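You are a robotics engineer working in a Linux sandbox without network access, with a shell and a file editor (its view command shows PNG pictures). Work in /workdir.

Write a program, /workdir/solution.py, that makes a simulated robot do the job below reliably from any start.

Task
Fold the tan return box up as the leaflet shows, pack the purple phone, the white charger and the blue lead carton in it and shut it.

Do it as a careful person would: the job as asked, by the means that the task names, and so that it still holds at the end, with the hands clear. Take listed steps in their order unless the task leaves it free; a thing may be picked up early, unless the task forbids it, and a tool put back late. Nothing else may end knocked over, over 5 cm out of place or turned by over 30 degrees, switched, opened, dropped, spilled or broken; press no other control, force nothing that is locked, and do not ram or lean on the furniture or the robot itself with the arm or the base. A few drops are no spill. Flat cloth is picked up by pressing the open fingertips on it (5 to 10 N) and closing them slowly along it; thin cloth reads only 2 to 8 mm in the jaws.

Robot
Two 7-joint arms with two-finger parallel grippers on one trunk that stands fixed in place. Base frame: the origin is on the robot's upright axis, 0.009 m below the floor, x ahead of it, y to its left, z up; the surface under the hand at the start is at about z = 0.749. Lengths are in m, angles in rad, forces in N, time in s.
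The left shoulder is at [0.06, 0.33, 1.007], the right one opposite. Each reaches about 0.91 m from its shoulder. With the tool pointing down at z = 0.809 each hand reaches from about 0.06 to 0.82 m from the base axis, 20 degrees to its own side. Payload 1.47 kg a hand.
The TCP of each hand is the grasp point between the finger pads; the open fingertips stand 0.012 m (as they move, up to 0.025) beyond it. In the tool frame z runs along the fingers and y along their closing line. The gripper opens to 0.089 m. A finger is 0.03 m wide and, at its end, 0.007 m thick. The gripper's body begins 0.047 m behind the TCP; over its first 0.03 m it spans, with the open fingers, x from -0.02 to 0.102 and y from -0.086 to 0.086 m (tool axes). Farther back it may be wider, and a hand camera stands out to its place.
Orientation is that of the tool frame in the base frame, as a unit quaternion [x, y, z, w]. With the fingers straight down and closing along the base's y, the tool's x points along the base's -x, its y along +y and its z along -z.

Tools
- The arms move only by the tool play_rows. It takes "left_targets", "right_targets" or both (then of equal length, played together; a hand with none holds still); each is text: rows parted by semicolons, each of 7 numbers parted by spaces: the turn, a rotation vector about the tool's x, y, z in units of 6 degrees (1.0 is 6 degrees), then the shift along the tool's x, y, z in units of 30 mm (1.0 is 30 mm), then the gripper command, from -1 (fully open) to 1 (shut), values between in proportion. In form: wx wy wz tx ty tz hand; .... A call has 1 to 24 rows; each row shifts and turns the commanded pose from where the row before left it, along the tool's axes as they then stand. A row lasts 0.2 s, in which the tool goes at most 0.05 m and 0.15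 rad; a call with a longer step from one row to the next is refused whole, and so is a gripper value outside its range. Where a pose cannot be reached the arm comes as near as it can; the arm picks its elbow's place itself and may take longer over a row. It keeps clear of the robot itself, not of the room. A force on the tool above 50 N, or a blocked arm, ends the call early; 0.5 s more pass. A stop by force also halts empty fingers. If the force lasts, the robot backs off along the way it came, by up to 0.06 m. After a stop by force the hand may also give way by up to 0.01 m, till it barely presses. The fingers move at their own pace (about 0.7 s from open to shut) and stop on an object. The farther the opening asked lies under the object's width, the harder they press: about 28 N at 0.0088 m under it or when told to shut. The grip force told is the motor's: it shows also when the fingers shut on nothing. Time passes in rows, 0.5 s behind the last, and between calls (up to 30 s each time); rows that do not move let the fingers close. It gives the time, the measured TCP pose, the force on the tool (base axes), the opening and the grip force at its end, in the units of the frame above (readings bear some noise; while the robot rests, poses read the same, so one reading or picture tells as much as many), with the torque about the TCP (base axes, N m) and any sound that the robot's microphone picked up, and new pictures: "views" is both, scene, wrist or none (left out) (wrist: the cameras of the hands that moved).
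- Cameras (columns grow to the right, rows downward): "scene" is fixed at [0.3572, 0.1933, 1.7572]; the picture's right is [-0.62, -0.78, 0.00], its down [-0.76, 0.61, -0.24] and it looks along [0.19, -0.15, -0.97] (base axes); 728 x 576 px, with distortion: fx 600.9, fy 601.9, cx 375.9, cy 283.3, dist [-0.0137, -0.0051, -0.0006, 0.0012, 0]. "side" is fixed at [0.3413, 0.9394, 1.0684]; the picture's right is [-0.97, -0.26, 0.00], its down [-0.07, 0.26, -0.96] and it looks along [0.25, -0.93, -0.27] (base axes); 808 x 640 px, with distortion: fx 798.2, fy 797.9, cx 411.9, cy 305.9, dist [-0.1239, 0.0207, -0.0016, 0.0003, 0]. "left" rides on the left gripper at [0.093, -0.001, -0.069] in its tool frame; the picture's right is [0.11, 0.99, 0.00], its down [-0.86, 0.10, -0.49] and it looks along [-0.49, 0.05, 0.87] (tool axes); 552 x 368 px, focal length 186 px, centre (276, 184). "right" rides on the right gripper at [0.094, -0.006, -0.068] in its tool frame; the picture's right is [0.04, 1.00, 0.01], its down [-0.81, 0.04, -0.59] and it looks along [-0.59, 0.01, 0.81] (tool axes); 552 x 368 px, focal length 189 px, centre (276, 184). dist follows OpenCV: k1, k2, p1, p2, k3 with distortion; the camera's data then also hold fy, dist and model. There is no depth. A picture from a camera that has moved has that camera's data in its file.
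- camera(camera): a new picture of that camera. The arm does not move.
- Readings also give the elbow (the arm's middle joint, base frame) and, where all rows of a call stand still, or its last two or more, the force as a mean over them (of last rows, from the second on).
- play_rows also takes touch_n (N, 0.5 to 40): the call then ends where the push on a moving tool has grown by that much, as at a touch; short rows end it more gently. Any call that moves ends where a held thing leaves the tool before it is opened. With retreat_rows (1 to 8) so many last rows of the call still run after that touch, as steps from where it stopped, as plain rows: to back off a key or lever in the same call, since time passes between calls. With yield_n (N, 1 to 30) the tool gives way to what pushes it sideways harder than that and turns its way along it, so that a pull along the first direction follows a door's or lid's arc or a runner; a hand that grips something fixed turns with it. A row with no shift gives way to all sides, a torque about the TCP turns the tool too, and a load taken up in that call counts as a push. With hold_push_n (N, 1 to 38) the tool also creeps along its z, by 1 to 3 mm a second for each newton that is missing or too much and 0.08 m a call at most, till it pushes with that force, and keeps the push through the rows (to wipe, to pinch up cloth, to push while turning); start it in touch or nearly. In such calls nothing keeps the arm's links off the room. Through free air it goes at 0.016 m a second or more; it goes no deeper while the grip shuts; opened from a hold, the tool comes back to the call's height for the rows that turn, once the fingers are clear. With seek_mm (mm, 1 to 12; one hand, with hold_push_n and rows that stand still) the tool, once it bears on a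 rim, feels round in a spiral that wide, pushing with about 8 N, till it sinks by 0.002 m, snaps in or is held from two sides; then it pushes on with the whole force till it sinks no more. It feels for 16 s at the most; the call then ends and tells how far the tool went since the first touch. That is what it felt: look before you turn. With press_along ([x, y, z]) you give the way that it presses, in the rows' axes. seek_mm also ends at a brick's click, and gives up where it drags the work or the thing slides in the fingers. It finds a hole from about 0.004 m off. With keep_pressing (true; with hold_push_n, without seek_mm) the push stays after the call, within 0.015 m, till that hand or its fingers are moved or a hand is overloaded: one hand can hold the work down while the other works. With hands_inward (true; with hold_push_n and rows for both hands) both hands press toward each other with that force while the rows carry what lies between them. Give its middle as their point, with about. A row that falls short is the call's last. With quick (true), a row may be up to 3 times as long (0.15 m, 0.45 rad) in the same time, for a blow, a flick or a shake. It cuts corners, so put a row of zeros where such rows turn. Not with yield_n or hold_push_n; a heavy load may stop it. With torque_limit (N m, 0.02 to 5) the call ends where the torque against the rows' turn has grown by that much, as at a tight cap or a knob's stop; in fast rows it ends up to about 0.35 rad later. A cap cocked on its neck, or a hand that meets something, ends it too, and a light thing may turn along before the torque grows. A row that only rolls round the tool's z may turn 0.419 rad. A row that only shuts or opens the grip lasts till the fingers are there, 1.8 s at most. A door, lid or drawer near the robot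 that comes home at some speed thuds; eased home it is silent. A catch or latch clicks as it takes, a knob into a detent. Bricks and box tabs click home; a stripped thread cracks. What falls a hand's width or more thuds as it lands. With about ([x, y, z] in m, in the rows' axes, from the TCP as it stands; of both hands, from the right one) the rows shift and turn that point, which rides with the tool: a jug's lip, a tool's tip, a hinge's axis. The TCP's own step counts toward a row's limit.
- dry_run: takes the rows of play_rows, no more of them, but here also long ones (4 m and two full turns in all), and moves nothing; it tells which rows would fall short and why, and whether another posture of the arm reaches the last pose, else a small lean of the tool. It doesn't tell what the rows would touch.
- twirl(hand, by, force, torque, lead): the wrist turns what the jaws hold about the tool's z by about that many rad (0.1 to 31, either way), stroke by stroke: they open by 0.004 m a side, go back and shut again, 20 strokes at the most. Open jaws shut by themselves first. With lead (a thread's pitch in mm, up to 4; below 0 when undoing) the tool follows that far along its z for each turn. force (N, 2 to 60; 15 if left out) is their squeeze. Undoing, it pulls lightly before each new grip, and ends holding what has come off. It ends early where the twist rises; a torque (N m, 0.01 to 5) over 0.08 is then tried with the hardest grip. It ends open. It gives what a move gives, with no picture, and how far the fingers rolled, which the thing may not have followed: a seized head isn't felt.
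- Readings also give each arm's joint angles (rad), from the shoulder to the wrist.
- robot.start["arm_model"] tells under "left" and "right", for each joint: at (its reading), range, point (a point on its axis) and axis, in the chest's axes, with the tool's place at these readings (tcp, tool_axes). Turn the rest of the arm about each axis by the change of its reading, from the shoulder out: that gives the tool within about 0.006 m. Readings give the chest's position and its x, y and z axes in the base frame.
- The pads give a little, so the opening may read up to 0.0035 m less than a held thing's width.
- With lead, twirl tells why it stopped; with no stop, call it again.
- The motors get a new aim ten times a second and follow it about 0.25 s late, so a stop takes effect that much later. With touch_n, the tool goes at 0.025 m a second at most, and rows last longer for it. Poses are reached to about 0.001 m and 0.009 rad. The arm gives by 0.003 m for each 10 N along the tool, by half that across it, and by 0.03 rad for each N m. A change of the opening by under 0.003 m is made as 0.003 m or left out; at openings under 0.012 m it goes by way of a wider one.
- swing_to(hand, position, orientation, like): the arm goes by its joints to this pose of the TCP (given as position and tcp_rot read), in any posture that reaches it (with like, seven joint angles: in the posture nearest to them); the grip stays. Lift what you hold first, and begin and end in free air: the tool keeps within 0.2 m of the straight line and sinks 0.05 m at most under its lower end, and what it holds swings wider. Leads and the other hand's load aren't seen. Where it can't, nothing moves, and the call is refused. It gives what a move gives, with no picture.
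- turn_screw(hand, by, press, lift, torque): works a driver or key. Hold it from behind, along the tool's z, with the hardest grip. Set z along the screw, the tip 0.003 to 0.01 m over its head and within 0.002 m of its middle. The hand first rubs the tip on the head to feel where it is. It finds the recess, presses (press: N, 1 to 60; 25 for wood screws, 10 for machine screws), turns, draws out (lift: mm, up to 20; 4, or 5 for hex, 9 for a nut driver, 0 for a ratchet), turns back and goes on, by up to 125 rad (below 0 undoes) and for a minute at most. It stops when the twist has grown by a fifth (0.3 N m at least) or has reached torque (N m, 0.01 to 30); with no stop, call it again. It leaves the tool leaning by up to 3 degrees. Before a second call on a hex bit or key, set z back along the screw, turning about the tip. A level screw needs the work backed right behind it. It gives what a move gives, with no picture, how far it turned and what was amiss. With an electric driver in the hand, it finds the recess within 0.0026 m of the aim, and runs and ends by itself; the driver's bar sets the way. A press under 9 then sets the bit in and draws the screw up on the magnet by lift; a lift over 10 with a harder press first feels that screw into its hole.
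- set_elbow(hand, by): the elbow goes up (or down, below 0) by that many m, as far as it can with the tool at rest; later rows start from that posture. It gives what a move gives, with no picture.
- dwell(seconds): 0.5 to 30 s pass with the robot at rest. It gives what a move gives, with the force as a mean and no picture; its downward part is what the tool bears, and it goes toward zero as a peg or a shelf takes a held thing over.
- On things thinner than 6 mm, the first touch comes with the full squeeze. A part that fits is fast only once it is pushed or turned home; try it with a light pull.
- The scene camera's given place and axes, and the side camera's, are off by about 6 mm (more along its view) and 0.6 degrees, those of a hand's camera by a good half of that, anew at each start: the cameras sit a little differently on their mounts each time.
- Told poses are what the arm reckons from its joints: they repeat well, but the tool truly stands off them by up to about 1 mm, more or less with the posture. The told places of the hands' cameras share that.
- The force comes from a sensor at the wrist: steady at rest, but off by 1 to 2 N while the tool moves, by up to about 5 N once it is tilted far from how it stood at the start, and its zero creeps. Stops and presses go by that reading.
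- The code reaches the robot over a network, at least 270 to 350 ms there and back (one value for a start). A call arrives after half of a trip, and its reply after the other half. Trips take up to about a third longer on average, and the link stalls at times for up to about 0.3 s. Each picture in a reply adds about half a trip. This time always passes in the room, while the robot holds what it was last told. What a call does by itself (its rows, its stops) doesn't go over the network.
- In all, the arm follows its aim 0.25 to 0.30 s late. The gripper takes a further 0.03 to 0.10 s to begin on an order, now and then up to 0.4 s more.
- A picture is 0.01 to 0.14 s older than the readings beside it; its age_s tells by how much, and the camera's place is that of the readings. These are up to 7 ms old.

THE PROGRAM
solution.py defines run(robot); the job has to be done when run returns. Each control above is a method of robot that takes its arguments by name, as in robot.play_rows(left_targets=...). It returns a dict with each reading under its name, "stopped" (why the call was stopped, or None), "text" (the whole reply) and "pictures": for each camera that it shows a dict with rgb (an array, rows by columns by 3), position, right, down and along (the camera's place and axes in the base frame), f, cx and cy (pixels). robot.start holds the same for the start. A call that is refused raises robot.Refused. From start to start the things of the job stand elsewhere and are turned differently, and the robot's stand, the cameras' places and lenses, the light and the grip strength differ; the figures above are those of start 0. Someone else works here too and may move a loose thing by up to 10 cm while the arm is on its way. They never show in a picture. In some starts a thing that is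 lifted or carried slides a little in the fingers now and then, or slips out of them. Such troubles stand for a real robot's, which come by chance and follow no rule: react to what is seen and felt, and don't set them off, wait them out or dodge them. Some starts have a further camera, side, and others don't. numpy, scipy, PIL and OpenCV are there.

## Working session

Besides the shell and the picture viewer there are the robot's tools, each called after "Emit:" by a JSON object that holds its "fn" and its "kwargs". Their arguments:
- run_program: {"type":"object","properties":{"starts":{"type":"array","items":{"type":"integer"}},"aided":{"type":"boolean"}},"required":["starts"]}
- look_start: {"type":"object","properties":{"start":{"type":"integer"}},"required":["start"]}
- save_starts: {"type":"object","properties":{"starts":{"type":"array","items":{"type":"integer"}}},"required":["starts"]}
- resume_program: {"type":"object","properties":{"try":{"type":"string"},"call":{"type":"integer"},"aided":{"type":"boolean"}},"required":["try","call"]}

Start 0 reads:
time_s: 0.0
left_position: [0.5926, 0.2655, 0.9991]
left_tcp_rot: [-0.001, 1.0, 0.0, 0.001]
left_wrist_force: [0.0, 0.0, 0.0]
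left_wrist_torque: [0.0, 0.0, 0.0]
left_finger_gap: 0.0888
left_gripper_force: 0.0
left_joint angles: [2.171, -0.761, -1.609, 1.644, -0.764, 1.489, -2.517]
left_elbow: [0.218, 0.4681, 1.2179]
right_position: [0.4435, -0.1327, 1.0163]
right_tcp_rot: [0.0, 1.0, 0.0, 0.0]
right_wrist_force: [0.0, 0.0, 0.0]
right_wrist_torque: [0.0, 0.0, 0.0]
right_finger_gap: 0.0888
right_gripper_force: 0.1
right_joint angles: [0.972, -0.176, -0.461, 2.066, -0.082, 1.232, -2.597]
right_elbow: [0.077, -0.347, 1.304]
chest position: [-0.0, -0.0001, 1.0071]
chest axes: [[1.0, 0.0, 0.0], [0.0, 1.0, 0.0], [0.0, 0.0, 1.0]]
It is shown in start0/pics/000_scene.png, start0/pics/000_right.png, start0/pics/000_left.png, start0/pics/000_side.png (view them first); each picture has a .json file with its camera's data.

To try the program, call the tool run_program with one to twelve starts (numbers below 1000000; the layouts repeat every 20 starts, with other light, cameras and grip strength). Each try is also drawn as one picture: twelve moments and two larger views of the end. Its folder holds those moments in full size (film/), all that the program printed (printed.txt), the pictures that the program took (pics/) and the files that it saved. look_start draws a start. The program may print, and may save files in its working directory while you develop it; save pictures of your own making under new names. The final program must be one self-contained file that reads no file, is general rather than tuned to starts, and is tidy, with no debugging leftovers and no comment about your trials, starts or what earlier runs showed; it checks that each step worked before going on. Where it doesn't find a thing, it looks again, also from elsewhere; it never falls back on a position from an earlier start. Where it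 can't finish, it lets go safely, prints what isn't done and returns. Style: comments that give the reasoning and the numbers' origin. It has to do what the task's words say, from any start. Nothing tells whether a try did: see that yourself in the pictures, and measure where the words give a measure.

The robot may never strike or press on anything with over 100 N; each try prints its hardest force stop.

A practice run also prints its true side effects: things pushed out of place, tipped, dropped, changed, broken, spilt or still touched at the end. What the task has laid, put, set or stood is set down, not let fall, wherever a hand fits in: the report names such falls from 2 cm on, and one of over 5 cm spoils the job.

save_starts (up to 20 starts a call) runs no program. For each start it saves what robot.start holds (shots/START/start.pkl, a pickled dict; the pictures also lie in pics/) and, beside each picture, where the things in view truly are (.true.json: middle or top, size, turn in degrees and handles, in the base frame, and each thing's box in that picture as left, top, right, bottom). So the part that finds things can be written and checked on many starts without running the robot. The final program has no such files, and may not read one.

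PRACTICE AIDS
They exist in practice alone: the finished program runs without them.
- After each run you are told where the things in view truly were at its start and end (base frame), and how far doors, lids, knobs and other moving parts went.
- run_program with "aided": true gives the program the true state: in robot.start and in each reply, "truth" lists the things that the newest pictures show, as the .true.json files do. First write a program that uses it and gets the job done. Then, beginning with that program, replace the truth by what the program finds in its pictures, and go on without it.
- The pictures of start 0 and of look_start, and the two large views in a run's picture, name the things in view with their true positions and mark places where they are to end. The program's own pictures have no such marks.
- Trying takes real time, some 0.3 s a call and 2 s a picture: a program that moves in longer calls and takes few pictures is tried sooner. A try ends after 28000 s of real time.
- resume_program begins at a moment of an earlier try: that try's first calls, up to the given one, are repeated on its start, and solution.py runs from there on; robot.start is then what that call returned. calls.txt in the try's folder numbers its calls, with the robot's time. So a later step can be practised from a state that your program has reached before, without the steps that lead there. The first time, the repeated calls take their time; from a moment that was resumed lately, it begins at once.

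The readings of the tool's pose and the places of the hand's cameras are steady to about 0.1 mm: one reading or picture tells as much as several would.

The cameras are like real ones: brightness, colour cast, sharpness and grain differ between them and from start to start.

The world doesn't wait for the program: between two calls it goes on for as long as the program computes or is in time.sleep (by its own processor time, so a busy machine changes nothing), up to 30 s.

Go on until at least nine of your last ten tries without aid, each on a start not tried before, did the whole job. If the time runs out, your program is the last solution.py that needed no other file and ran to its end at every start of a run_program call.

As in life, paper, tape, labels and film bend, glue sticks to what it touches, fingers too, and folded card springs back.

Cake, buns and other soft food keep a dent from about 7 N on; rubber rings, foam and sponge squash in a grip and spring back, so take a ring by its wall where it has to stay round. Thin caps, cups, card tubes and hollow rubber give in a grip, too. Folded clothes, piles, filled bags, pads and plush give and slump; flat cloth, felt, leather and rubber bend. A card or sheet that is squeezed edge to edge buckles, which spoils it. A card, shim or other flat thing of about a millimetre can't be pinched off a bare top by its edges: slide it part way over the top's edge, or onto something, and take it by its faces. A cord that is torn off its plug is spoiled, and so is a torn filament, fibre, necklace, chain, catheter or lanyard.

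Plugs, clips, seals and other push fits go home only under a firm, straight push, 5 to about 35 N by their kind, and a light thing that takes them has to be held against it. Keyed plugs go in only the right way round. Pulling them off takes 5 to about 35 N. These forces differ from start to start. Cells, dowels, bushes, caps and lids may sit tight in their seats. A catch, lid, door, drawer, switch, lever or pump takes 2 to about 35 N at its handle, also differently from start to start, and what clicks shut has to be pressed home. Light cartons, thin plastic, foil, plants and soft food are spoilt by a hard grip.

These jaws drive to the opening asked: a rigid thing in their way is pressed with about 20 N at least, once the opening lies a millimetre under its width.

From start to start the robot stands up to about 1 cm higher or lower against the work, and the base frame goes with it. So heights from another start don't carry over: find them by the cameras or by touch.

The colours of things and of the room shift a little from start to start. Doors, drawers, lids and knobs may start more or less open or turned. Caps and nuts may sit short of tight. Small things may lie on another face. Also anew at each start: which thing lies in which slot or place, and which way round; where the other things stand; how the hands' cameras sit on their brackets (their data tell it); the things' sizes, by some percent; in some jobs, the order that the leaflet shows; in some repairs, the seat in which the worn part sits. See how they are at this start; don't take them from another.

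```bash
cd /workdir; ls -laR . | head -50; cat start0/pics/*.json; nproc; free -g; python3 -c "import cv2, scipy, numpy; print(cv2.__version__, scipy.__version__, numpy.__version__)"
```

```text
.:
total 16
drwxr-xr-x  4 agent agent 4096 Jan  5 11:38 .
drwxr-xr-x 22 root  root  4096 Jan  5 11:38 ..
drwxr-xr-x  2 agent agent 4096 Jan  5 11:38 pics
drwxr-xr-x  3 agent agent 4096 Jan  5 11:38 start0

./pics:
total 8
drwxr-xr-x 2 agent agent 4096 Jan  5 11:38 .
drwxr-xr-x 4 agent agent 4096 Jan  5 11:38 ..

./start0:
total 12
drwxr-xr-x 3 agent agent 4096 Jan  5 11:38 .
drwxr-xr-x 4 agent agent 4096 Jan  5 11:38 ..
drwxr-xr-x 2 agent agent 4096 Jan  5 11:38 pics

./start0/pics:
total 1772
drwxr-xr-x 2 agent agent   4096 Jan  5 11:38 .
drwxr-xr-x 3 agent agent   4096 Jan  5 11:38 ..
-rw-r--r-- 1 agent agent    199 Jan  1  1970 000_left.json
-rw-r--r-- 1 agent agent 274324 Jan  1  1970 000_left.png
-rw-r--r-- 1 agent agent    199 Jan  1  1970 000_right.json
-rw-r--r-- 1 agent agent 280109 Jan  1  1970 000_right.png
-rw-r--r-- 1 agent agent    279 Jan  1  1970 000_scene.json
-rw-r--r-- 1 agent agent 524779 Jan  1  1970 000_scene.png
-rw-r--r-- 1 agent agent    277 Jan  1  1970 000_side.json
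-rw-r--r-- 1 agent agent 702817 Jan  1  1970 000_side.png
{"position": [0.4999, 0.2637, 1.0683], "right": [-0.1126, 0.9936, -0.0042], "down": [0.8636, 0.0999, 0.4944], "along": [0.4916, 0.0521, -0.8693], "f": 186.1, "cx": 276.0, "cy": 184.0, "age_s": 0.044}{"position": [0.3475, -0.1402, 1.0837], "right": [-0.0353, 0.9993, -0.0108], "down": [0.8075, 0.0348, 0.5888], "along": [0.5887, 0.012, -0.8082], "f": 188.7, "cx": 276.0, "cy": 184.0, "age_s": 0.024}{"position": [0.3572, 0.1933, 1.7572], "right": [-0.6245, -0.7811, 0.0], "down": [-0.7585, 0.6064, -0.2385], "along": [0.1863, -0.1489, -0.9712], "f": 600.9, "cx": 375.9, "cy": 283.3, "fy": 601.9, "dist": [-0.0137, -0.0051, -0.0006, 0.0012, 0], "model": "radial", "age_s": 0.087}{"position": [0.3413, 0.9394, 1.0684], "right": [-0.9658, -0.2592, 0.0], "down": [-0.0702, 0.2617, -0.9626], "along": [0.2495, -0.9297, -0.271], "f": 798.2, "cx": 411.9, "cy": 305.9, "fy": 797.9, "dist": [-0.1239, 0.0207, -0.0016, 0.0003, 0], "model": "radial", "age_s": 0.045}2
               total        used        free      shared  buff/cache   available
Mem:               3           0           3           0           0           3
Swap:              0           0           0
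4.12.0 1.16.1 2.3.5
```

View /workdir/start0/pics/000_scene.png

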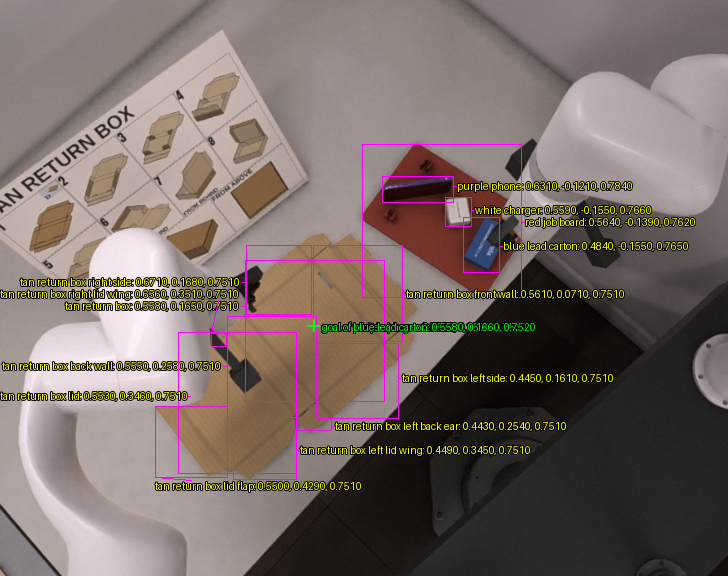

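View /workdir/start0/pics/000_right.png

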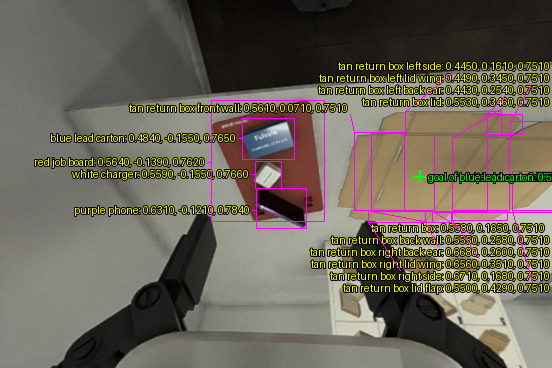

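View /workdir/start0/pics/000_left.png

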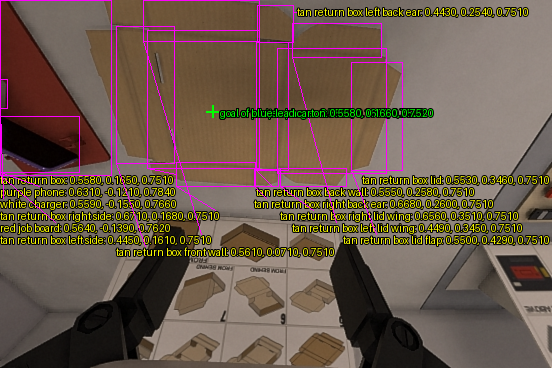

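View /workdir/start0/pics/000_side.png

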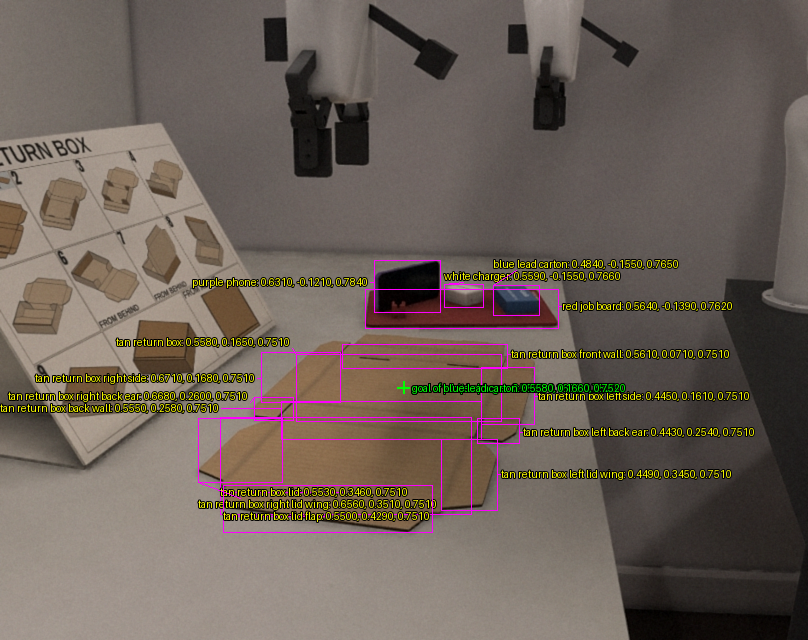

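Emit:
{"fn": "save_starts", "kwargs": {"starts": [0,1,2,3,4,5,6,7,8,9,10,11,12,13,14,15,16,17,18,19]}}

```text
shots/0: start.pkl, pics/000_scene.true.json, pics/000_right.true.json, pics/000_left.true.json, pics/000_side.true.json
shots/1: start.pkl, pics/000_scene.true.json, pics/000_right.true.json, pics/000_left.true.json, pics/000_side.true.json
shots/2: start.pkl, pics/000_scene.true.json, pics/000_right.true.json, pics/000_left.true.json, pics/000_side.true.json
shots/3: start.pkl, pics/000_scene.true.json, pics/000_right.true.json, pics/000_left.true.json, pics/000_side.true.json
shots/4: start.pkl, pics/000_scene.true.json, pics/000_right.true.json, pics/000_left.true.json, pics/000_side.true.json
shots/5: start.pkl, pics/000_scene.true.json, pics/000_right.true.json, pics/000_left.true.json, pics/000_side.true.json
shots/6: start.pkl, pics/000_scene.true.json, pics/000_right.true.json, pics/000_left.true.json, pics/000_side.true.json
shots/7: start.pkl, pics/000_scene.true.json, pics/000_right.true.json, pics/000_left.true.json, pics/000_side.true.json
shots/8: start.pkl, pics/000_scene.true.json, pics/000_right.true.json, pics/000_left.true.json, pics/000_side.true.json
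shots/9: start.pkl, pics/000_scene.true.json, pics/000_right.true.json, pics/000_left.true.json, pics/000_side.true.json
shots/10: start.pkl, pics/000_scene.true.json, pics/000_right.true.json, pics/000_left.true.json, pics/000_side.true.json
shots/11: start.pkl, pics/000_scene.true.json, pics/000_right.true.json, pics/000_left.true.json, pics/000_side.true.json
shots/12: start.pkl, pics/000_scene.true.json, pics/000_right.true.json, pics/000_left.true.json, pics/000_side.true.json
shots/13: start.pkl, pics/000_scene.true.json, pics/000_right.true.json, pics/000_left.true.json, pics/000_side.true.json
shots/14: start.pkl, pics/000_scene.true.json, pics/000_right.true.json, pics/000_left.true.json, pics/000_side.true.json
shots/15: start.pkl, pics/000_scene.true.json, pics/000_right.true.json, pics/000_left.true.json, pics/000_side.true.json
shots/16: start.pkl, pics/000_scene.true.json, pics/000_right.true.json, pics/000_left.true.json, pics/000_side.true.json
shots/17: start.pkl, pics/000_scene.true.json, pics/000_right.true.json, pics/000_left.true.json, pics/000_side.true.json
shots/18: start.pkl, pics/000_scene.true.json, pics/000_right.true.json, pics/000_left.true.json, pics/000_side.true.json
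shots/19: start.pkl, pics/000_scene.true.json, pics/000_right.true.json, pics/000_left.true.json, pics/000_side.true.json
```

```bash
cd /workdir; ls shots/0 shots/0/pics; cat shots/0/pics/000_scene.true.json; echo; python3 -c "
import pickle
d=pickle.load(open('shots/0/start.pkl','rb'))
for k,v in d.items():
    if k=='pictures':
        for c,p in v.items(): print(c,{a:(b.shape if hasattr(b,'shape') else b) for a,b in p.items()})
    else: print(k,':',v)
"
```

```text
shots/0:
pics
start.pkl

shots/0/pics:
000_left.json
000_left.png
000_left.true.json
000_right.json
000_right.png
000_right.true.json
000_scene.json
000_scene.png
000_scene.true.json
000_side.json
000_side.png
000_side.true.json
{"time_s": 0.0, "things": [{"name": "tan return box", "centre": [0.558, 0.165, 0.751], "size": [0.188, 0.148, 0.003], "yaw": 2.0, "tilt": 0, "foot_top_z": [0.749, 0.752], "box": [245, 260, 384, 401]}, {"name": "purple phone", "centre": [0.631, -0.121, 0.784], "size": [0.057, 0.122, 0.008], "yaw": 4.0, "tilt": 90, "foot_top_z": [0.755, 0.812], "box": [382, 176, 453, 202]}, {"name": "tan return box inside", "top": [0.558, 0.166, 0.752], "size": [0.161, 0.111], "yaw": 2.0}, {"name": "white charger", "centre": [0.559, -0.155, 0.766], "size": [0.046, 0.037, 0.022], "yaw": 148.0, "tilt": 0, "foot_top_z": [0.755, 0.777], "box": [445, 197, 471, 226]}, {"name": "blue lead carton", "centre": [0.484, -0.155, 0.765], "size": [0.082, 0.046, 0.019], "yaw": 112.0, "tilt": 0, "foot_top_z": [0.755, 0.774], "box": [463, 217, 499, 272]}, {"name": "tan return box back wall", "centre": [0.555, 0.258, 0.751], "moves": "turns", "axis": [1.0, 0.03, 0.0], "pivot": [0.556, 0.239, 0.751], "now": -0.0, "shut_open": [90.0, 0.0], "box": [227, 316, 316, 417]}, {"name": "tan return box right back ear", "centre":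 [0.668, 0.26, 0.751], "handles": [[0.664, 0.276, 0.751]], "moves": "turns", "axis": [1.0, 0.03, 0.0], "pivot": [0.67, 0.238, 0.751], "now": 0.0, "shut_open": [90.0, 0.0]}, {"name": "tan return box lid", "centre": [0.553, 0.346, 0.751], "moves": "turns", "axis": [1.0, 0.03, 0.0], "pivot": [0.555, 0.277, 0.751], "now": 0.0, "shut_open": [90.0, 0.0], "box": [178, 332, 296, 473]}, {"name": "tan return box right lid wing", "centre": [0.656, 0.351, 0.751], "handles": [[0.664, 0.359, 0.751]], "moves": "turns", "axis": [0.03, -1.0, 0.0], "pivot": [0.642, 0.348, 0.751], "now": 0.0, "shut_open": [90.0, 0.0], "box": [211, 333, 226, 346]}, {"name": "tan return box right side", "centre": [0.671, 0.168, 0.751], "moves": "turns", "axis": [0.03, -1.0, 0.0], "pivot": [0.652, 0.167, 0.751], "now": 0.0, "shut_open": [90.0, 0.0], "box": [246, 245, 311, 314]}, {"name": "tan return box left back ear", "centre": [0.443, 0.254, 0.751], "handles": [[0.45, 0.27, 0.751]], "moves": "turns", "axis": [1.0, 0.03, 0.0], "pivot": [0.442, 0.232, 0.751], "now": 0.0, "shut_open": [90.0, 0.0], "box": [297, 401, 331, 430]}, {"name": "red job board", "centre": [0.564, -0.139, 0.762], "size": [0.177, 0.256, 0.026], "yaw": -74.0, "tilt": 0, "foot_top_z": [0.749, 0.775], "box": [362, 144, 521, 297]}, {"name": "tan return box left lid wing", "centre": [0.449, 0.345, 0.751], "handles": [[0.441, 0.353, 0.751]], "moves": "turns", "axis": [-0.03, 1.0, 0.0], "pivot": [0.463, 0.343, 0.751], "now": 0.0, "shut_open": [90.0, 0.0], "box": [233, 417, 296, 479]}, {"name": "tan return box lid flap", "centre": [0.55, 0.429, 0.751], "handles": [[0.55, 0.437, 0.751]], "moves": "turns", "axis": [1.0, 0.03, 0.0], "pivot": [0.551, 0.415, 0.751], "now": 0.0, "shut_open": [90.0, 0.0], "box": [155, 406, 227, 477]}, {"name": "tan return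 box left side", "centre": [0.445, 0.161, 0.751], "moves": "turns", "axis": [-0.03, 1.0, 0.0], "pivot": [0.464, 0.162, 0.751], "now": 0.0, "shut_open": [90.0, 0.0], "box": [317, 343, 398, 418]}, {"name": "tan return box front wall", "centre": [0.561, 0.071, 0.751], "moves": "turns", "axis": [-1.0, -0.03, 0.0], "pivot": [0.56, 0.09, 0.751], "now": -0.0, "shut_open": [90.0, 0.0], "box": [313, 245, 402, 341]}]}
stopped : None
text : time_s: 0.0
left_position: [0.5926, 0.2655, 0.9991]
left_tcp_rot: [-0.001, 1.0, 0.0, 0.001]
left_wrist_force: [0.0, 0.0, 0.0]
left_wrist_torque: [0.0, 0.0, 0.0]
left_finger_gap: 0.0888
left_gripper_force: 0.0
left_joint angles: [2.171, -0.761, -1.609, 1.644, -0.764, 1.489, -2.517]
left_elbow: [0.218, 0.4681, 1.2179]
right_position: [0.4435, -0.1327, 1.0163]
right_tcp_rot: [0.0, 1.0, 0.0, 0.0]
right_wrist_force: [0.0, 0.0, 0.0]
right_wrist_torque: [0.0, 0.0, 0.0]
right_finger_gap: 0.0888
right_gripper_force: 0.1
right_joint angles: [0.972, -0.176, -0.461, 2.066, -0.082, 1.232, -2.597]
right_elbow: [0.077, -0.347, 1.304]
chest position: [-0.0, -0.0001, 1.0071]
chest axes: [[1.0, 0.0, 0.0], [0.0, 1.0, 0.0], [0.0, 0.0, 1.0]]
time_s : 0.0
left_position : [0.5926, 0.2655, 0.9991]
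left_tcp_rot : [-0.001, 1.0, 0.0, 0.001]
left_wrist_force : [0.0, 0.0, 0.0]
left_wrist_torque : [0.0, 0.0, 0.0]
left_finger_gap : 0.0888
left_gripper_force : 0.0
left_joint angles : [2.171, -0.761, -1.609, 1.644, -0.764, 1.489, -2.517]
left_elbow : [0.218, 0.4681, 1.2179]
right_position : [0.4435, -0.1327, 1.0163]
right_tcp_rot : [0.0, 1.0, 0.0, 0.0]
right_wrist_force : [0.0, 0.0, 0.0]
right_wrist_torque : [0.0, 0.0, 0.0]
right_finger_gap : 0.0888
right_gripper_force : 0.1
right_joint angles : [0.972, -0.176, -0.461, 2.066, -0.082, 1.232, -2.597]
right_elbow : [0.077, -0.347, 1.304]
chest position : [-0.0, -0.0001, 1.0071]
chest axes : [[1.0, 0.0, 0.0], [0.0, 1.0, 0.0], [0.0, 0.0, 1.0]]
scene {'position': (3,), 'right': (3,), 'down': (3,), 'along': (3,), 'f': 600.9, 'cx': 375.9, 'cy': 283.3, 'fy': 601.9, 'dist': (5,), 'model': 'radial', 'age_s': 0.087, 'rgb': (576, 728, 3)}
right {'position': (3,), 'right': (3,), 'down': (3,), 'along': (3,), 'f': 188.7, 'cx': 276.0, 'cy': 184.0, 'age_s': 0.024, 'rgb': (368, 552, 3)}
left {'position': (3,), 'right': (3,), 'down': (3,), 'along': (3,), 'f': 186.1, 'cx': 276.0, 'cy': 184.0, 'age_s': 0.044, 'rgb': (368, 552, 3)}
side {'position': (3,), 'right': (3,), 'down': (3,), 'along': (3,), 'f': 798.2, 'cx': 411.9, 'cy': 305.9, 'fy': 797.9, 'dist': (5,), 'model': 'radial', 'age_s': 0.045, 'rgb': (640, 808, 3)}
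arm_model : {'left': {'at': [2.17154, -0.76149, -1.60972, 1.6448, -0.7648, 1.48911, -2.51694], 'range': [[-3.05433, 3.05433], [-2.02458, 2.05949], [-3.05433, 3.05433], [-0.05236, 3.15905], [-3.05433, 3.05433], [-1.65806, 3.10669], [-3.05433, 3.05433]], 'point': [[0.06, 0.33, 0.0], [0.06, 0.33, 0.0], [0.1743, 0.4968, 0.2121], [0.2184, 0.4684, 0.2106], [0.5305, 0.3099, 0.2389], [0.5305, 0.3099, 0.2389], [0.5923, 0.2655, 0.142]], 'axis': [[0.0, 0.0, -1.0], [0.8249, -0.5652, 0.0], [-0.39, -0.5693, -0.7238], [0.3766, 0.6186, -0.6895], [-0.8092, 0.5821, 0.0803], [0.584, 0.8117, 0.0008], [-0.0016, 0.0001, 1.0]], 'slides': [False, False, False, False, False, False, False], 'tcp': [0.5926, 0.2655, -0.0078], 'tool_axes': [[-1.0, -0.0009, -0.0016], [-0.0009, 1.0, -0.0001], [0.0016, -0.0001, -1.0]]}, 'right': {'at': [0.97232, -0.17558, -0.46164, 2.06699, -0.08255, 1.2329, -2.5974], 'range': [[-3.05433, 3.05433], [-2.02458, 2.05949], [-3.05433, 3.05433], [-0.05236, 3.15905], [-3.05433, 3.05433], [-1.65806, 3.10669], [-3.05433, 3.05433]], 'point': [[0.06, -0.33, 0.0], [0.06, -0.33, 0.0], [0.0312, -0.3723, 0.2885], [0.0766, -0.3472, 0.2967], [0.3782, -0.1721, 0.2562], [0.3782, -0.1721, 0.2562], [0.4433, -0.1327, 0.1592]], 'axis': [[0.0, 0.0, 1.0], [-0.8262, 0.5633, 0.0], [-0.0984, -0.1443, 0.9846], [-0.4928, 0.8667, 0.0778], [0.8072, 0.4887, -0.3312], [-0.5179, 0.8554, -0.0001], [0.0003, 0.0001, -1.0]], 'slides': [False, False, False, False, False, False, False], 'tcp': [0.4433, -0.1327, 0.0094], 'tool_axes': [[-1.0, -0.0002, -0.0003], [-0.0002, 1.0, 0.0001], [0.0003, 0.0001, -1.0]]}}
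```

```bash
cd /workdir; mkdir -p dev; cat > dev/m.py <<'E'
import pickle,cv2,numpy as np,json
ims=[]
for s in range(20):
    d=pickle.load(open(f'shots/{s}/start.pkl','rb'))
    im=cv2.resize(d['pictures']['scene']['rgb'][...,::-1],(500,400)); cv2.putText(im,str(s),(5,25),0,1,(0,255,0),2); ims.append(im)
    T={}
    for c in d['pictures']:
        for t in json.load(open(f'shots/{s}/pics/000_{c}.true.json'))['things']: T[t['name']]=t
    print(s,list(d['pictures']),d['pictures']['scene']['rgb'].shape,d['pictures']['scene']['position'],d['pictures']['scene']['f'],d['pictures']['left']['rgb'].shape,d['pictures']['left']['f'],d['left_position'],d['right_position'])
    for n,t in T.items():
        if 'moves' not in t: print('   ',n,t.get('centre',t.get('top')),t['size'],t['yaw'],t.get('tilt'))
cv2.imwrite('dev/a.png',np.vstack([np.hstack(ims[i*4:i*4+4]) for i in range(3)]))
cv2.imwrite('dev/b.png',np.vstack([np.hstack(ims[i*4:i*4+4]) for i in range(3,5)]))
E
python3 dev/m.py
```

```text
0 ['scene', 'right', 'left', 'side'] (576, 728, 3) [0.3572 0.1933 1.7572] 600.9 (368, 552, 3) 186.1 [0.5926, 0.2655, 0.9991] [0.4435, -0.1327, 1.0163]
    tan return box [0.558, 0.165, 0.751] [0.188, 0.148, 0.003] 2.0 0
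    purple phone [0.631, -0.121, 0.784] [0.057, 0.122, 0.008] 4.0 90
    tan return box inside [0.558, 0.166, 0.752] [0.161, 0.111] 2.0 None
    white charger [0.559, -0.155, 0.766] [0.046, 0.037, 0.022] 148.0 0
    blue lead carton [0.484, -0.155, 0.765] [0.082, 0.046, 0.019] 112.0 0
    red job board [0.564, -0.139, 0.762] [0.177, 0.256, 0.026] -74.0 0
1 ['scene', 'right', 'left', 'side'] (576, 728, 3) [ 0.5781 -0.0946  1.7778] 687.8 (368, 552, 3) 184.8 [0.4585, 0.0665, 0.9864] [0.4363, -0.309, 0.998]
    tan return box [0.641, 0.061, 0.735] [0.188, 0.148, 0.003] -9.0 0
    purple phone [0.543, -0.257, 0.77] [0.06, 0.129, 0.009] 43.0 90
    tan return box inside [0.641, 0.063, 0.737] [0.161, 0.111] -9.0 None
    white charger [0.62, -0.275, 0.75] [0.043, 0.036, 0.021] 24.0 0
    blue lead carton [0.672, -0.358, 0.749] [0.079, 0.044, 0.018] 3.0 0
    red job board [0.61, -0.296, 0.747] [0.188, 0.271, 0.027] 62.0 0
2 ['scene', 'right', 'left', 'side'] (576, 728, 3) [0.2673 0.0468 1.7159] 703.0 (368, 552, 3) 207.0 [0.5273, 0.0085, 1.0318] [0.409, -0.3507, 1.0601]
    tan return box [0.55, -0.043, 0.736] [0.188, 0.148, 0.003] -33.0 0
    purple phone [0.373, -0.238, 0.772] [0.063, 0.134, 0.009] -38.0 90
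    tan return box inside [0.551, -0.042, 0.737] [0.161, 0.111] -33.0 None
    white charger [0.419, -0.286, 0.752] [0.043, 0.035, 0.021] -161.0 0
    blue lead carton [0.504, -0.332, 0.75] [0.077, 0.043, 0.019] -46.0 0
    red job board [0.446, -0.293, 0.749] [0.195, 0.282, 0.028] 53.0 0
3 ['scene', 'right', 'left', 'side'] (576, 728, 3) [0.4065 0.3137 1.6982] 561.0 (368, 552, 3) 184.7 [0.3899, 0.042, 1.0903] [0.4482, -0.2903, 1.0351]
    tan return box [0.493, 0.035, 0.751] [0.188, 0.148, 0.003] -25.0 0
    purple phone [0.482, -0.269, 0.786] [0.06, 0.127, 0.009] 141.0 90
    tan return box inside [0.494, 0.037, 0.753] [0.161, 0.111] -25.0 None
    white charger [0.553, -0.271, 0.766] [0.044, 0.036, 0.021] 93.0 0
    blue lead carton [0.657, -0.281, 0.764] [0.088, 0.05, 0.017] 80.0 0
    red job board [0.579, -0.287, 0.763] [0.185, 0.267, 0.027] 75.0 0
4 ['scene', 'right', 'left', 'side'] (576, 728, 3) [0.3814 0.1322 1.7179] 660.1 (368, 552, 3) 180.9 [0.3692, 0.129, 1.0785] [0.5438, -0.2517, 0.9819]
    tan return box [0.631, 0.17, 0.735] [0.188, 0.148, 0.003] 11.0 0
    purple phone [0.646, -0.148, 0.766] [0.054, 0.116, 0.008] 151.0 90
    tan return box inside [0.631, 0.172, 0.736] [0.161, 0.111] 11.0 None
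    white charger [0.725, -0.114, 0.751] [0.047, 0.038, 0.024] 61.0 0
    blue lead carton [0.799, -0.127, 0.748] [0.087, 0.049, 0.018] 89.0 0
    red job board [0.719, -0.139, 0.745] [0.168, 0.243, 0.024] 109.0 0
5 ['scene', 'right', 'left', 'side'] (576, 728, 3) [ 0.6089 -0.1719  1.7653] 544.2 (368, 552, 3) 190.3 [0.428, 0.1759, 1.0533] [0.4415, -0.1387, 1.0448]
    tan return box [0.626, 0.168, 0.746] [0.188, 0.148, 0.003] -2.0 0
    purple phone [0.624, -0.165, 0.781] [0.06, 0.129, 0.009] 27.0 90
    tan return box inside [0.626, 0.17, 0.748] [0.161, 0.111] -2.0 None
    white charger [0.701, -0.116, 0.762] [0.042, 0.035, 0.022] -14.0 0
    blue lead carton [0.778, -0.087, 0.76] [0.088, 0.049, 0.018] 65.0 0
    red job board [0.707, -0.138, 0.758] [0.187, 0.27, 0.027] 108.0 0
6 ['scene', 'right', 'left', 'side'] (576, 728, 3) [0.2772 0.06   1.8106] 717.5 (368, 552, 3) 186.8 [0.4299, 0.1713, 1.0122] [0.4245, -0.1832, 1.0142]
    tan return box [0.503, 0.136, 0.735] [0.188, 0.148, 0.003] 34.0 0
    purple phone [0.696, -0.185, 0.77] [0.061, 0.13, 0.009] -165.0 90
    tan return box inside [0.502, 0.137, 0.736] [0.161, 0.111] 34.0 None
    white charger [0.616, -0.252, 0.751] [0.044, 0.036, 0.023] -63.0 0
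    blue lead carton [0.548, -0.313, 0.748] [0.083, 0.046, 0.017] 2.0 0
7 ['scene', 'right', 'left', 'side'] (576, 728, 3) [ 0.5833 -0.3713  1.7955] 616.6 (368, 552, 3) 167.3 [0.4616, -0.032, 1.0054] [0.2834, -0.4401, 1.0305]
    tan return box [0.518, -0.188, 0.743] [0.188, 0.148, 0.003] -29.0 0
    purple phone [0.437, -0.523, 0.778] [0.062, 0.132, 0.009] 128.0 90
    tan return box inside [0.519, -0.186, 0.744] [0.161, 0.111] -29.0 None
    white charger [0.489, -0.562, 0.759] [0.047, 0.039, 0.022] 23.0 0
    blue lead carton [0.589, -0.597, 0.757] [0.086, 0.048, 0.019] 48.0 0
8 ['scene', 'right', 'left', 'side'] (576, 728, 3) [ 0.2339 -0.0758  1.793 ] 627.2 (368, 552, 3) 180.9 [0.4627, 0.0184, 1.0653] [0.3732, -0.3527, 1.071]
    tan return box [0.51, 0.053, 0.732] [0.188, 0.148, 0.003] 29.0 0
    purple phone [0.328, -0.187, 0.764] [0.056, 0.119, 0.008] 171.0 90
    tan return box inside [0.509, 0.055, 0.734] [0.161, 0.111] 29.0 None
    white charger [0.385, -0.241, 0.747] [0.042, 0.034, 0.021] 22.0 0
    blue lead carton [0.451, -0.296, 0.746] [0.082, 0.046, 0.018] 113.0 0
    red job board [0.41, -0.241, 0.743] [0.173, 0.25, 0.025] 44.0 0
9 ['scene', 'right', 'left', 'side'] (576, 728, 3) [0.6088 0.0467 1.8229] 550.6 (368, 552, 3) 178.3 [0.3883, 0.0519, 1.0668] [0.5042, -0.3459, 1.0305]
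    tan return box [0.559, 0.057, 0.748] [0.188, 0.148, 0.003] 23.0 0
    purple phone [0.644, -0.215, 0.781] [0.057, 0.122, 0.008] 116.0 90
    tan return box inside [0.558, 0.058, 0.749] [0.161, 0.111] 23.0 None
    white charger [0.669, -0.271, 0.763] [0.046, 0.037, 0.022] -164.0 0
    blue lead carton [0.718, -0.334, 0.761] [0.082, 0.046, 0.018] 31.0 0
    red job board [0.683, -0.289, 0.759] [0.178, 0.257, 0.026] 28.0 0
10 ['scene', 'right', 'left', 'side'] (576, 728, 3) [ 0.244  -0.0616  1.771 ] 597.0 (368, 552, 3) 191.8 [0.4141, 0.2067, 1.093] [0.426, -0.181, 1.0302]
    tan return box [0.518, 0.206, 0.751] [0.188, 0.148, 0.003] 23.0 0
    purple phone [0.492, -0.162, 0.786] [0.06, 0.129, 0.009] 26.0 90
    tan return box inside [0.517, 0.208, 0.753] [0.161, 0.111] 23.0 None
    white charger [0.563, -0.163, 0.768] [0.047, 0.038, 0.024] 151.0 0
    blue lead carton [0.638, -0.205, 0.764] [0.08, 0.045, 0.017] -34.0 0
    red job board [0.562, -0.19, 0.763] [0.187, 0.27, 0.027] 67.0 0
11 ['scene', 'right', 'left', 'side'] (576, 728, 3) [0.6846 0.0108 1.8051] 617.6 (368, 552, 3) 199.7 [0.3989, 0.2356, 1.0576] [0.4475, -0.1175, 1.022]
    tan return box [0.473, 0.206, 0.745] [0.188, 0.148, 0.003] 13.0 0
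    purple phone [0.616, -0.159, 0.779] [0.059, 0.125, 0.009] 81.0 90
    tan return box inside [0.472, 0.207, 0.746] [0.161, 0.111] 13.0 None
    white charger [0.684, -0.137, 0.761] [0.041, 0.034, 0.023] 49.0 0
    blue lead carton [0.765, -0.123, 0.759] [0.085, 0.048, 0.018] 51.0 0
12 ['scene', 'right', 'left', 'side'] (576, 728, 3) [ 0.5199 -0.2037  1.7891] 583.4 (368, 552, 3) 196.1 [0.426, 0.1812, 1.0033] [0.4628, -0.1654, 0.9805]
    tan return box [0.647, 0.252, 0.737] [0.188, 0.148, 0.003] 10.0 0
    purple phone [0.765, -0.201, 0.771] [0.06, 0.128, 0.009] -128.0 90
    tan return box inside [0.647, 0.253, 0.738] [0.161, 0.111] 10.0 None
    white charger [0.68, -0.216, 0.753] [0.044, 0.036, 0.022] 19.0 0
    blue lead carton [0.594, -0.19, 0.751] [0.078, 0.044, 0.019] 27.0 0
    red job board [0.674, -0.187, 0.749] [0.185, 0.267, 0.027] -88.0 0
13 ['scene', 'right', 'left', 'side'] (576, 728, 3) [0.631  0.1444 2.1432] 754.3 (368, 552, 3) 167.2 [0.431, 0.1691, 1.0227] [0.4593, -0.2723, 1.0252]
    tan return box [0.521, 0.13, 0.732] [0.188, 0.148, 0.003] 22.0 0
    purple phone [0.524, -0.191, 0.768] [0.061, 0.131, 0.009] -147.0 90
    tan return box inside [0.52, 0.132, 0.734] [0.161, 0.111] 22.0 None
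    white charger [0.492, -0.239, 0.748] [0.042, 0.034, 0.021] 144.0 0
    blue lead carton [0.47, -0.318, 0.746] [0.087, 0.049, 0.019] 1.0 0
    red job board [0.504, -0.26, 0.745] [0.19, 0.275, 0.028] -12.0 0
14 ['scene', 'right', 'left', 'side'] (576, 728, 3) [0.5265 0.2257 1.7252] 508.6 (368, 552, 3) 181.3 [0.4624, -0.0136, 1.0747] [0.41, -0.3597, 1.0553]
    tan return box [0.616, -0.061, 0.743] [0.188, 0.148, 0.003] 27.0 0
    purple phone [0.506, -0.399, 0.775] [0.054, 0.116, 0.008] -155.0 90
    tan return box inside [0.616, -0.059, 0.745] [0.161, 0.111] 27.0 None
    white charger [0.545, -0.356, 0.759] [0.046, 0.038, 0.024] 102.0 0
    blue lead carton [0.647, -0.344, 0.756] [0.078, 0.044, 0.018] 66.0 0
    red job board [0.57, -0.365, 0.754] [0.169, 0.244, 0.024] 112.0 0
15 ['scene', 'right', 'left', 'side'] (576, 728, 3) [ 0.7091 -0.2371  1.7826] 563.6 (368, 552, 3) 169.6 [0.4618, -0.0294, 1.0143] [0.431, -0.4739, 1.0063]
    tan return box [0.597, -0.111, 0.745] [0.188, 0.148, 0.003] -1.0 0
    purple phone [0.69, -0.451, 0.776] [0.054, 0.115, 0.008] -52.0 90
    tan return box inside [0.597, -0.109, 0.746] [0.161, 0.111] -1.0 None
    white charger [0.615, -0.429, 0.759] [0.041, 0.034, 0.021] -116.0 0
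    blue lead carton [0.546, -0.404, 0.758] [0.077, 0.043, 0.018] 17.0 0
    red job board [0.62, -0.413, 0.755] [0.168, 0.242, 0.024] -118.0 0
16 ['scene', 'right', 'left', 'side'] (576, 728, 3) [ 0.7124 -0.0338  1.7652] 669.7 (368, 552, 3) 176.2 [0.4049, 0.2252, 1.0771] [0.4872, -0.1169, 1.0261]
    tan return box [0.558, 0.252, 0.741] [0.188, 0.148, 0.003] -7.0 0
    purple phone [0.594, -0.215, 0.772] [0.054, 0.115, 0.008] -79.0 90
    tan return box inside [0.558, 0.254, 0.743] [0.161, 0.111] -7.0 None
    white charger [0.544, -0.172, 0.755] [0.046, 0.038, 0.021] -51.0 0
    blue lead carton [0.487, -0.115, 0.754] [0.08, 0.045, 0.019] 34.0 0
    red job board [0.548, -0.152, 0.752] [0.167, 0.242, 0.024] -144.0 0
17 ['scene', 'right', 'left', 'side'] (576, 728, 3) [ 0.7609 -0.1118  1.8135] 636.8 (368, 552, 3) 167.1 [0.5214, 0.0817, 1.026] [0.4298, -0.3177, 1.0267]
    tan return box [0.573, 0.078, 0.732] [0.188, 0.148, 0.003] 9.0 0
    purple phone [0.71, -0.219, 0.764] [0.055, 0.117, 0.008] 51.0 90
    tan return box inside [0.573, 0.08, 0.734] [0.161, 0.111] 9.0 None
    white charger [0.69, -0.302, 0.747] [0.041, 0.034, 0.02] 80.0 0
    blue lead carton [0.652, -0.396, 0.745] [0.087, 0.049, 0.017] 177.0 0
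18 ['scene', 'right', 'left', 'side'] (576, 728, 3) [ 0.3518 -0.0897  1.7556] 575.0 (368, 552, 3) 203.1 [0.4164, 0.2012, 1.0802] [0.4208, -0.1929, 1.0523]
    tan return box [0.558, 0.144, 0.734] [0.188, 0.148, 0.003] 57.0 0
    purple phone [0.501, -0.134, 0.766] [0.055, 0.117, 0.008] 160.0 90
    tan return box inside [0.557, 0.145, 0.736] [0.161, 0.111] 57.0 None
    white charger [0.564, -0.197, 0.75] [0.042, 0.035, 0.024] 18.0 0
    blue lead carton [0.655, -0.21, 0.747] [0.08, 0.045, 0.017] -112.0 0
    red job board [0.577, -0.179, 0.745] [0.17, 0.246, 0.025] 59.0 0
19 ['scene', 'right', 'left', 'side'] (576, 728, 3) [0.4335 0.2643 1.7227] 539.2 (368, 552, 3) 207.5 [0.372, 0.1237, 1.0755] [0.4492, -0.3286, 0.993]
    tan return box [0.678, 0.039, 0.746] [0.188, 0.148, 0.003] 40.0 0
    purple phone [0.598, -0.26, 0.779] [0.056, 0.121, 0.008] -166.0 90
    tan return box inside [0.677, 0.04, 0.748] [0.161, 0.111] 40.0 None
    white charger [0.659, -0.258, 0.762] [0.041, 0.034, 0.024] 0.0 0
    blue lead carton [0.737, -0.24, 0.76] [0.08, 0.045, 0.019] -175.0 0
    red job board [0.68, -0.244, 0.757] [0.175, 0.253, 0.025] 107.0 0
```

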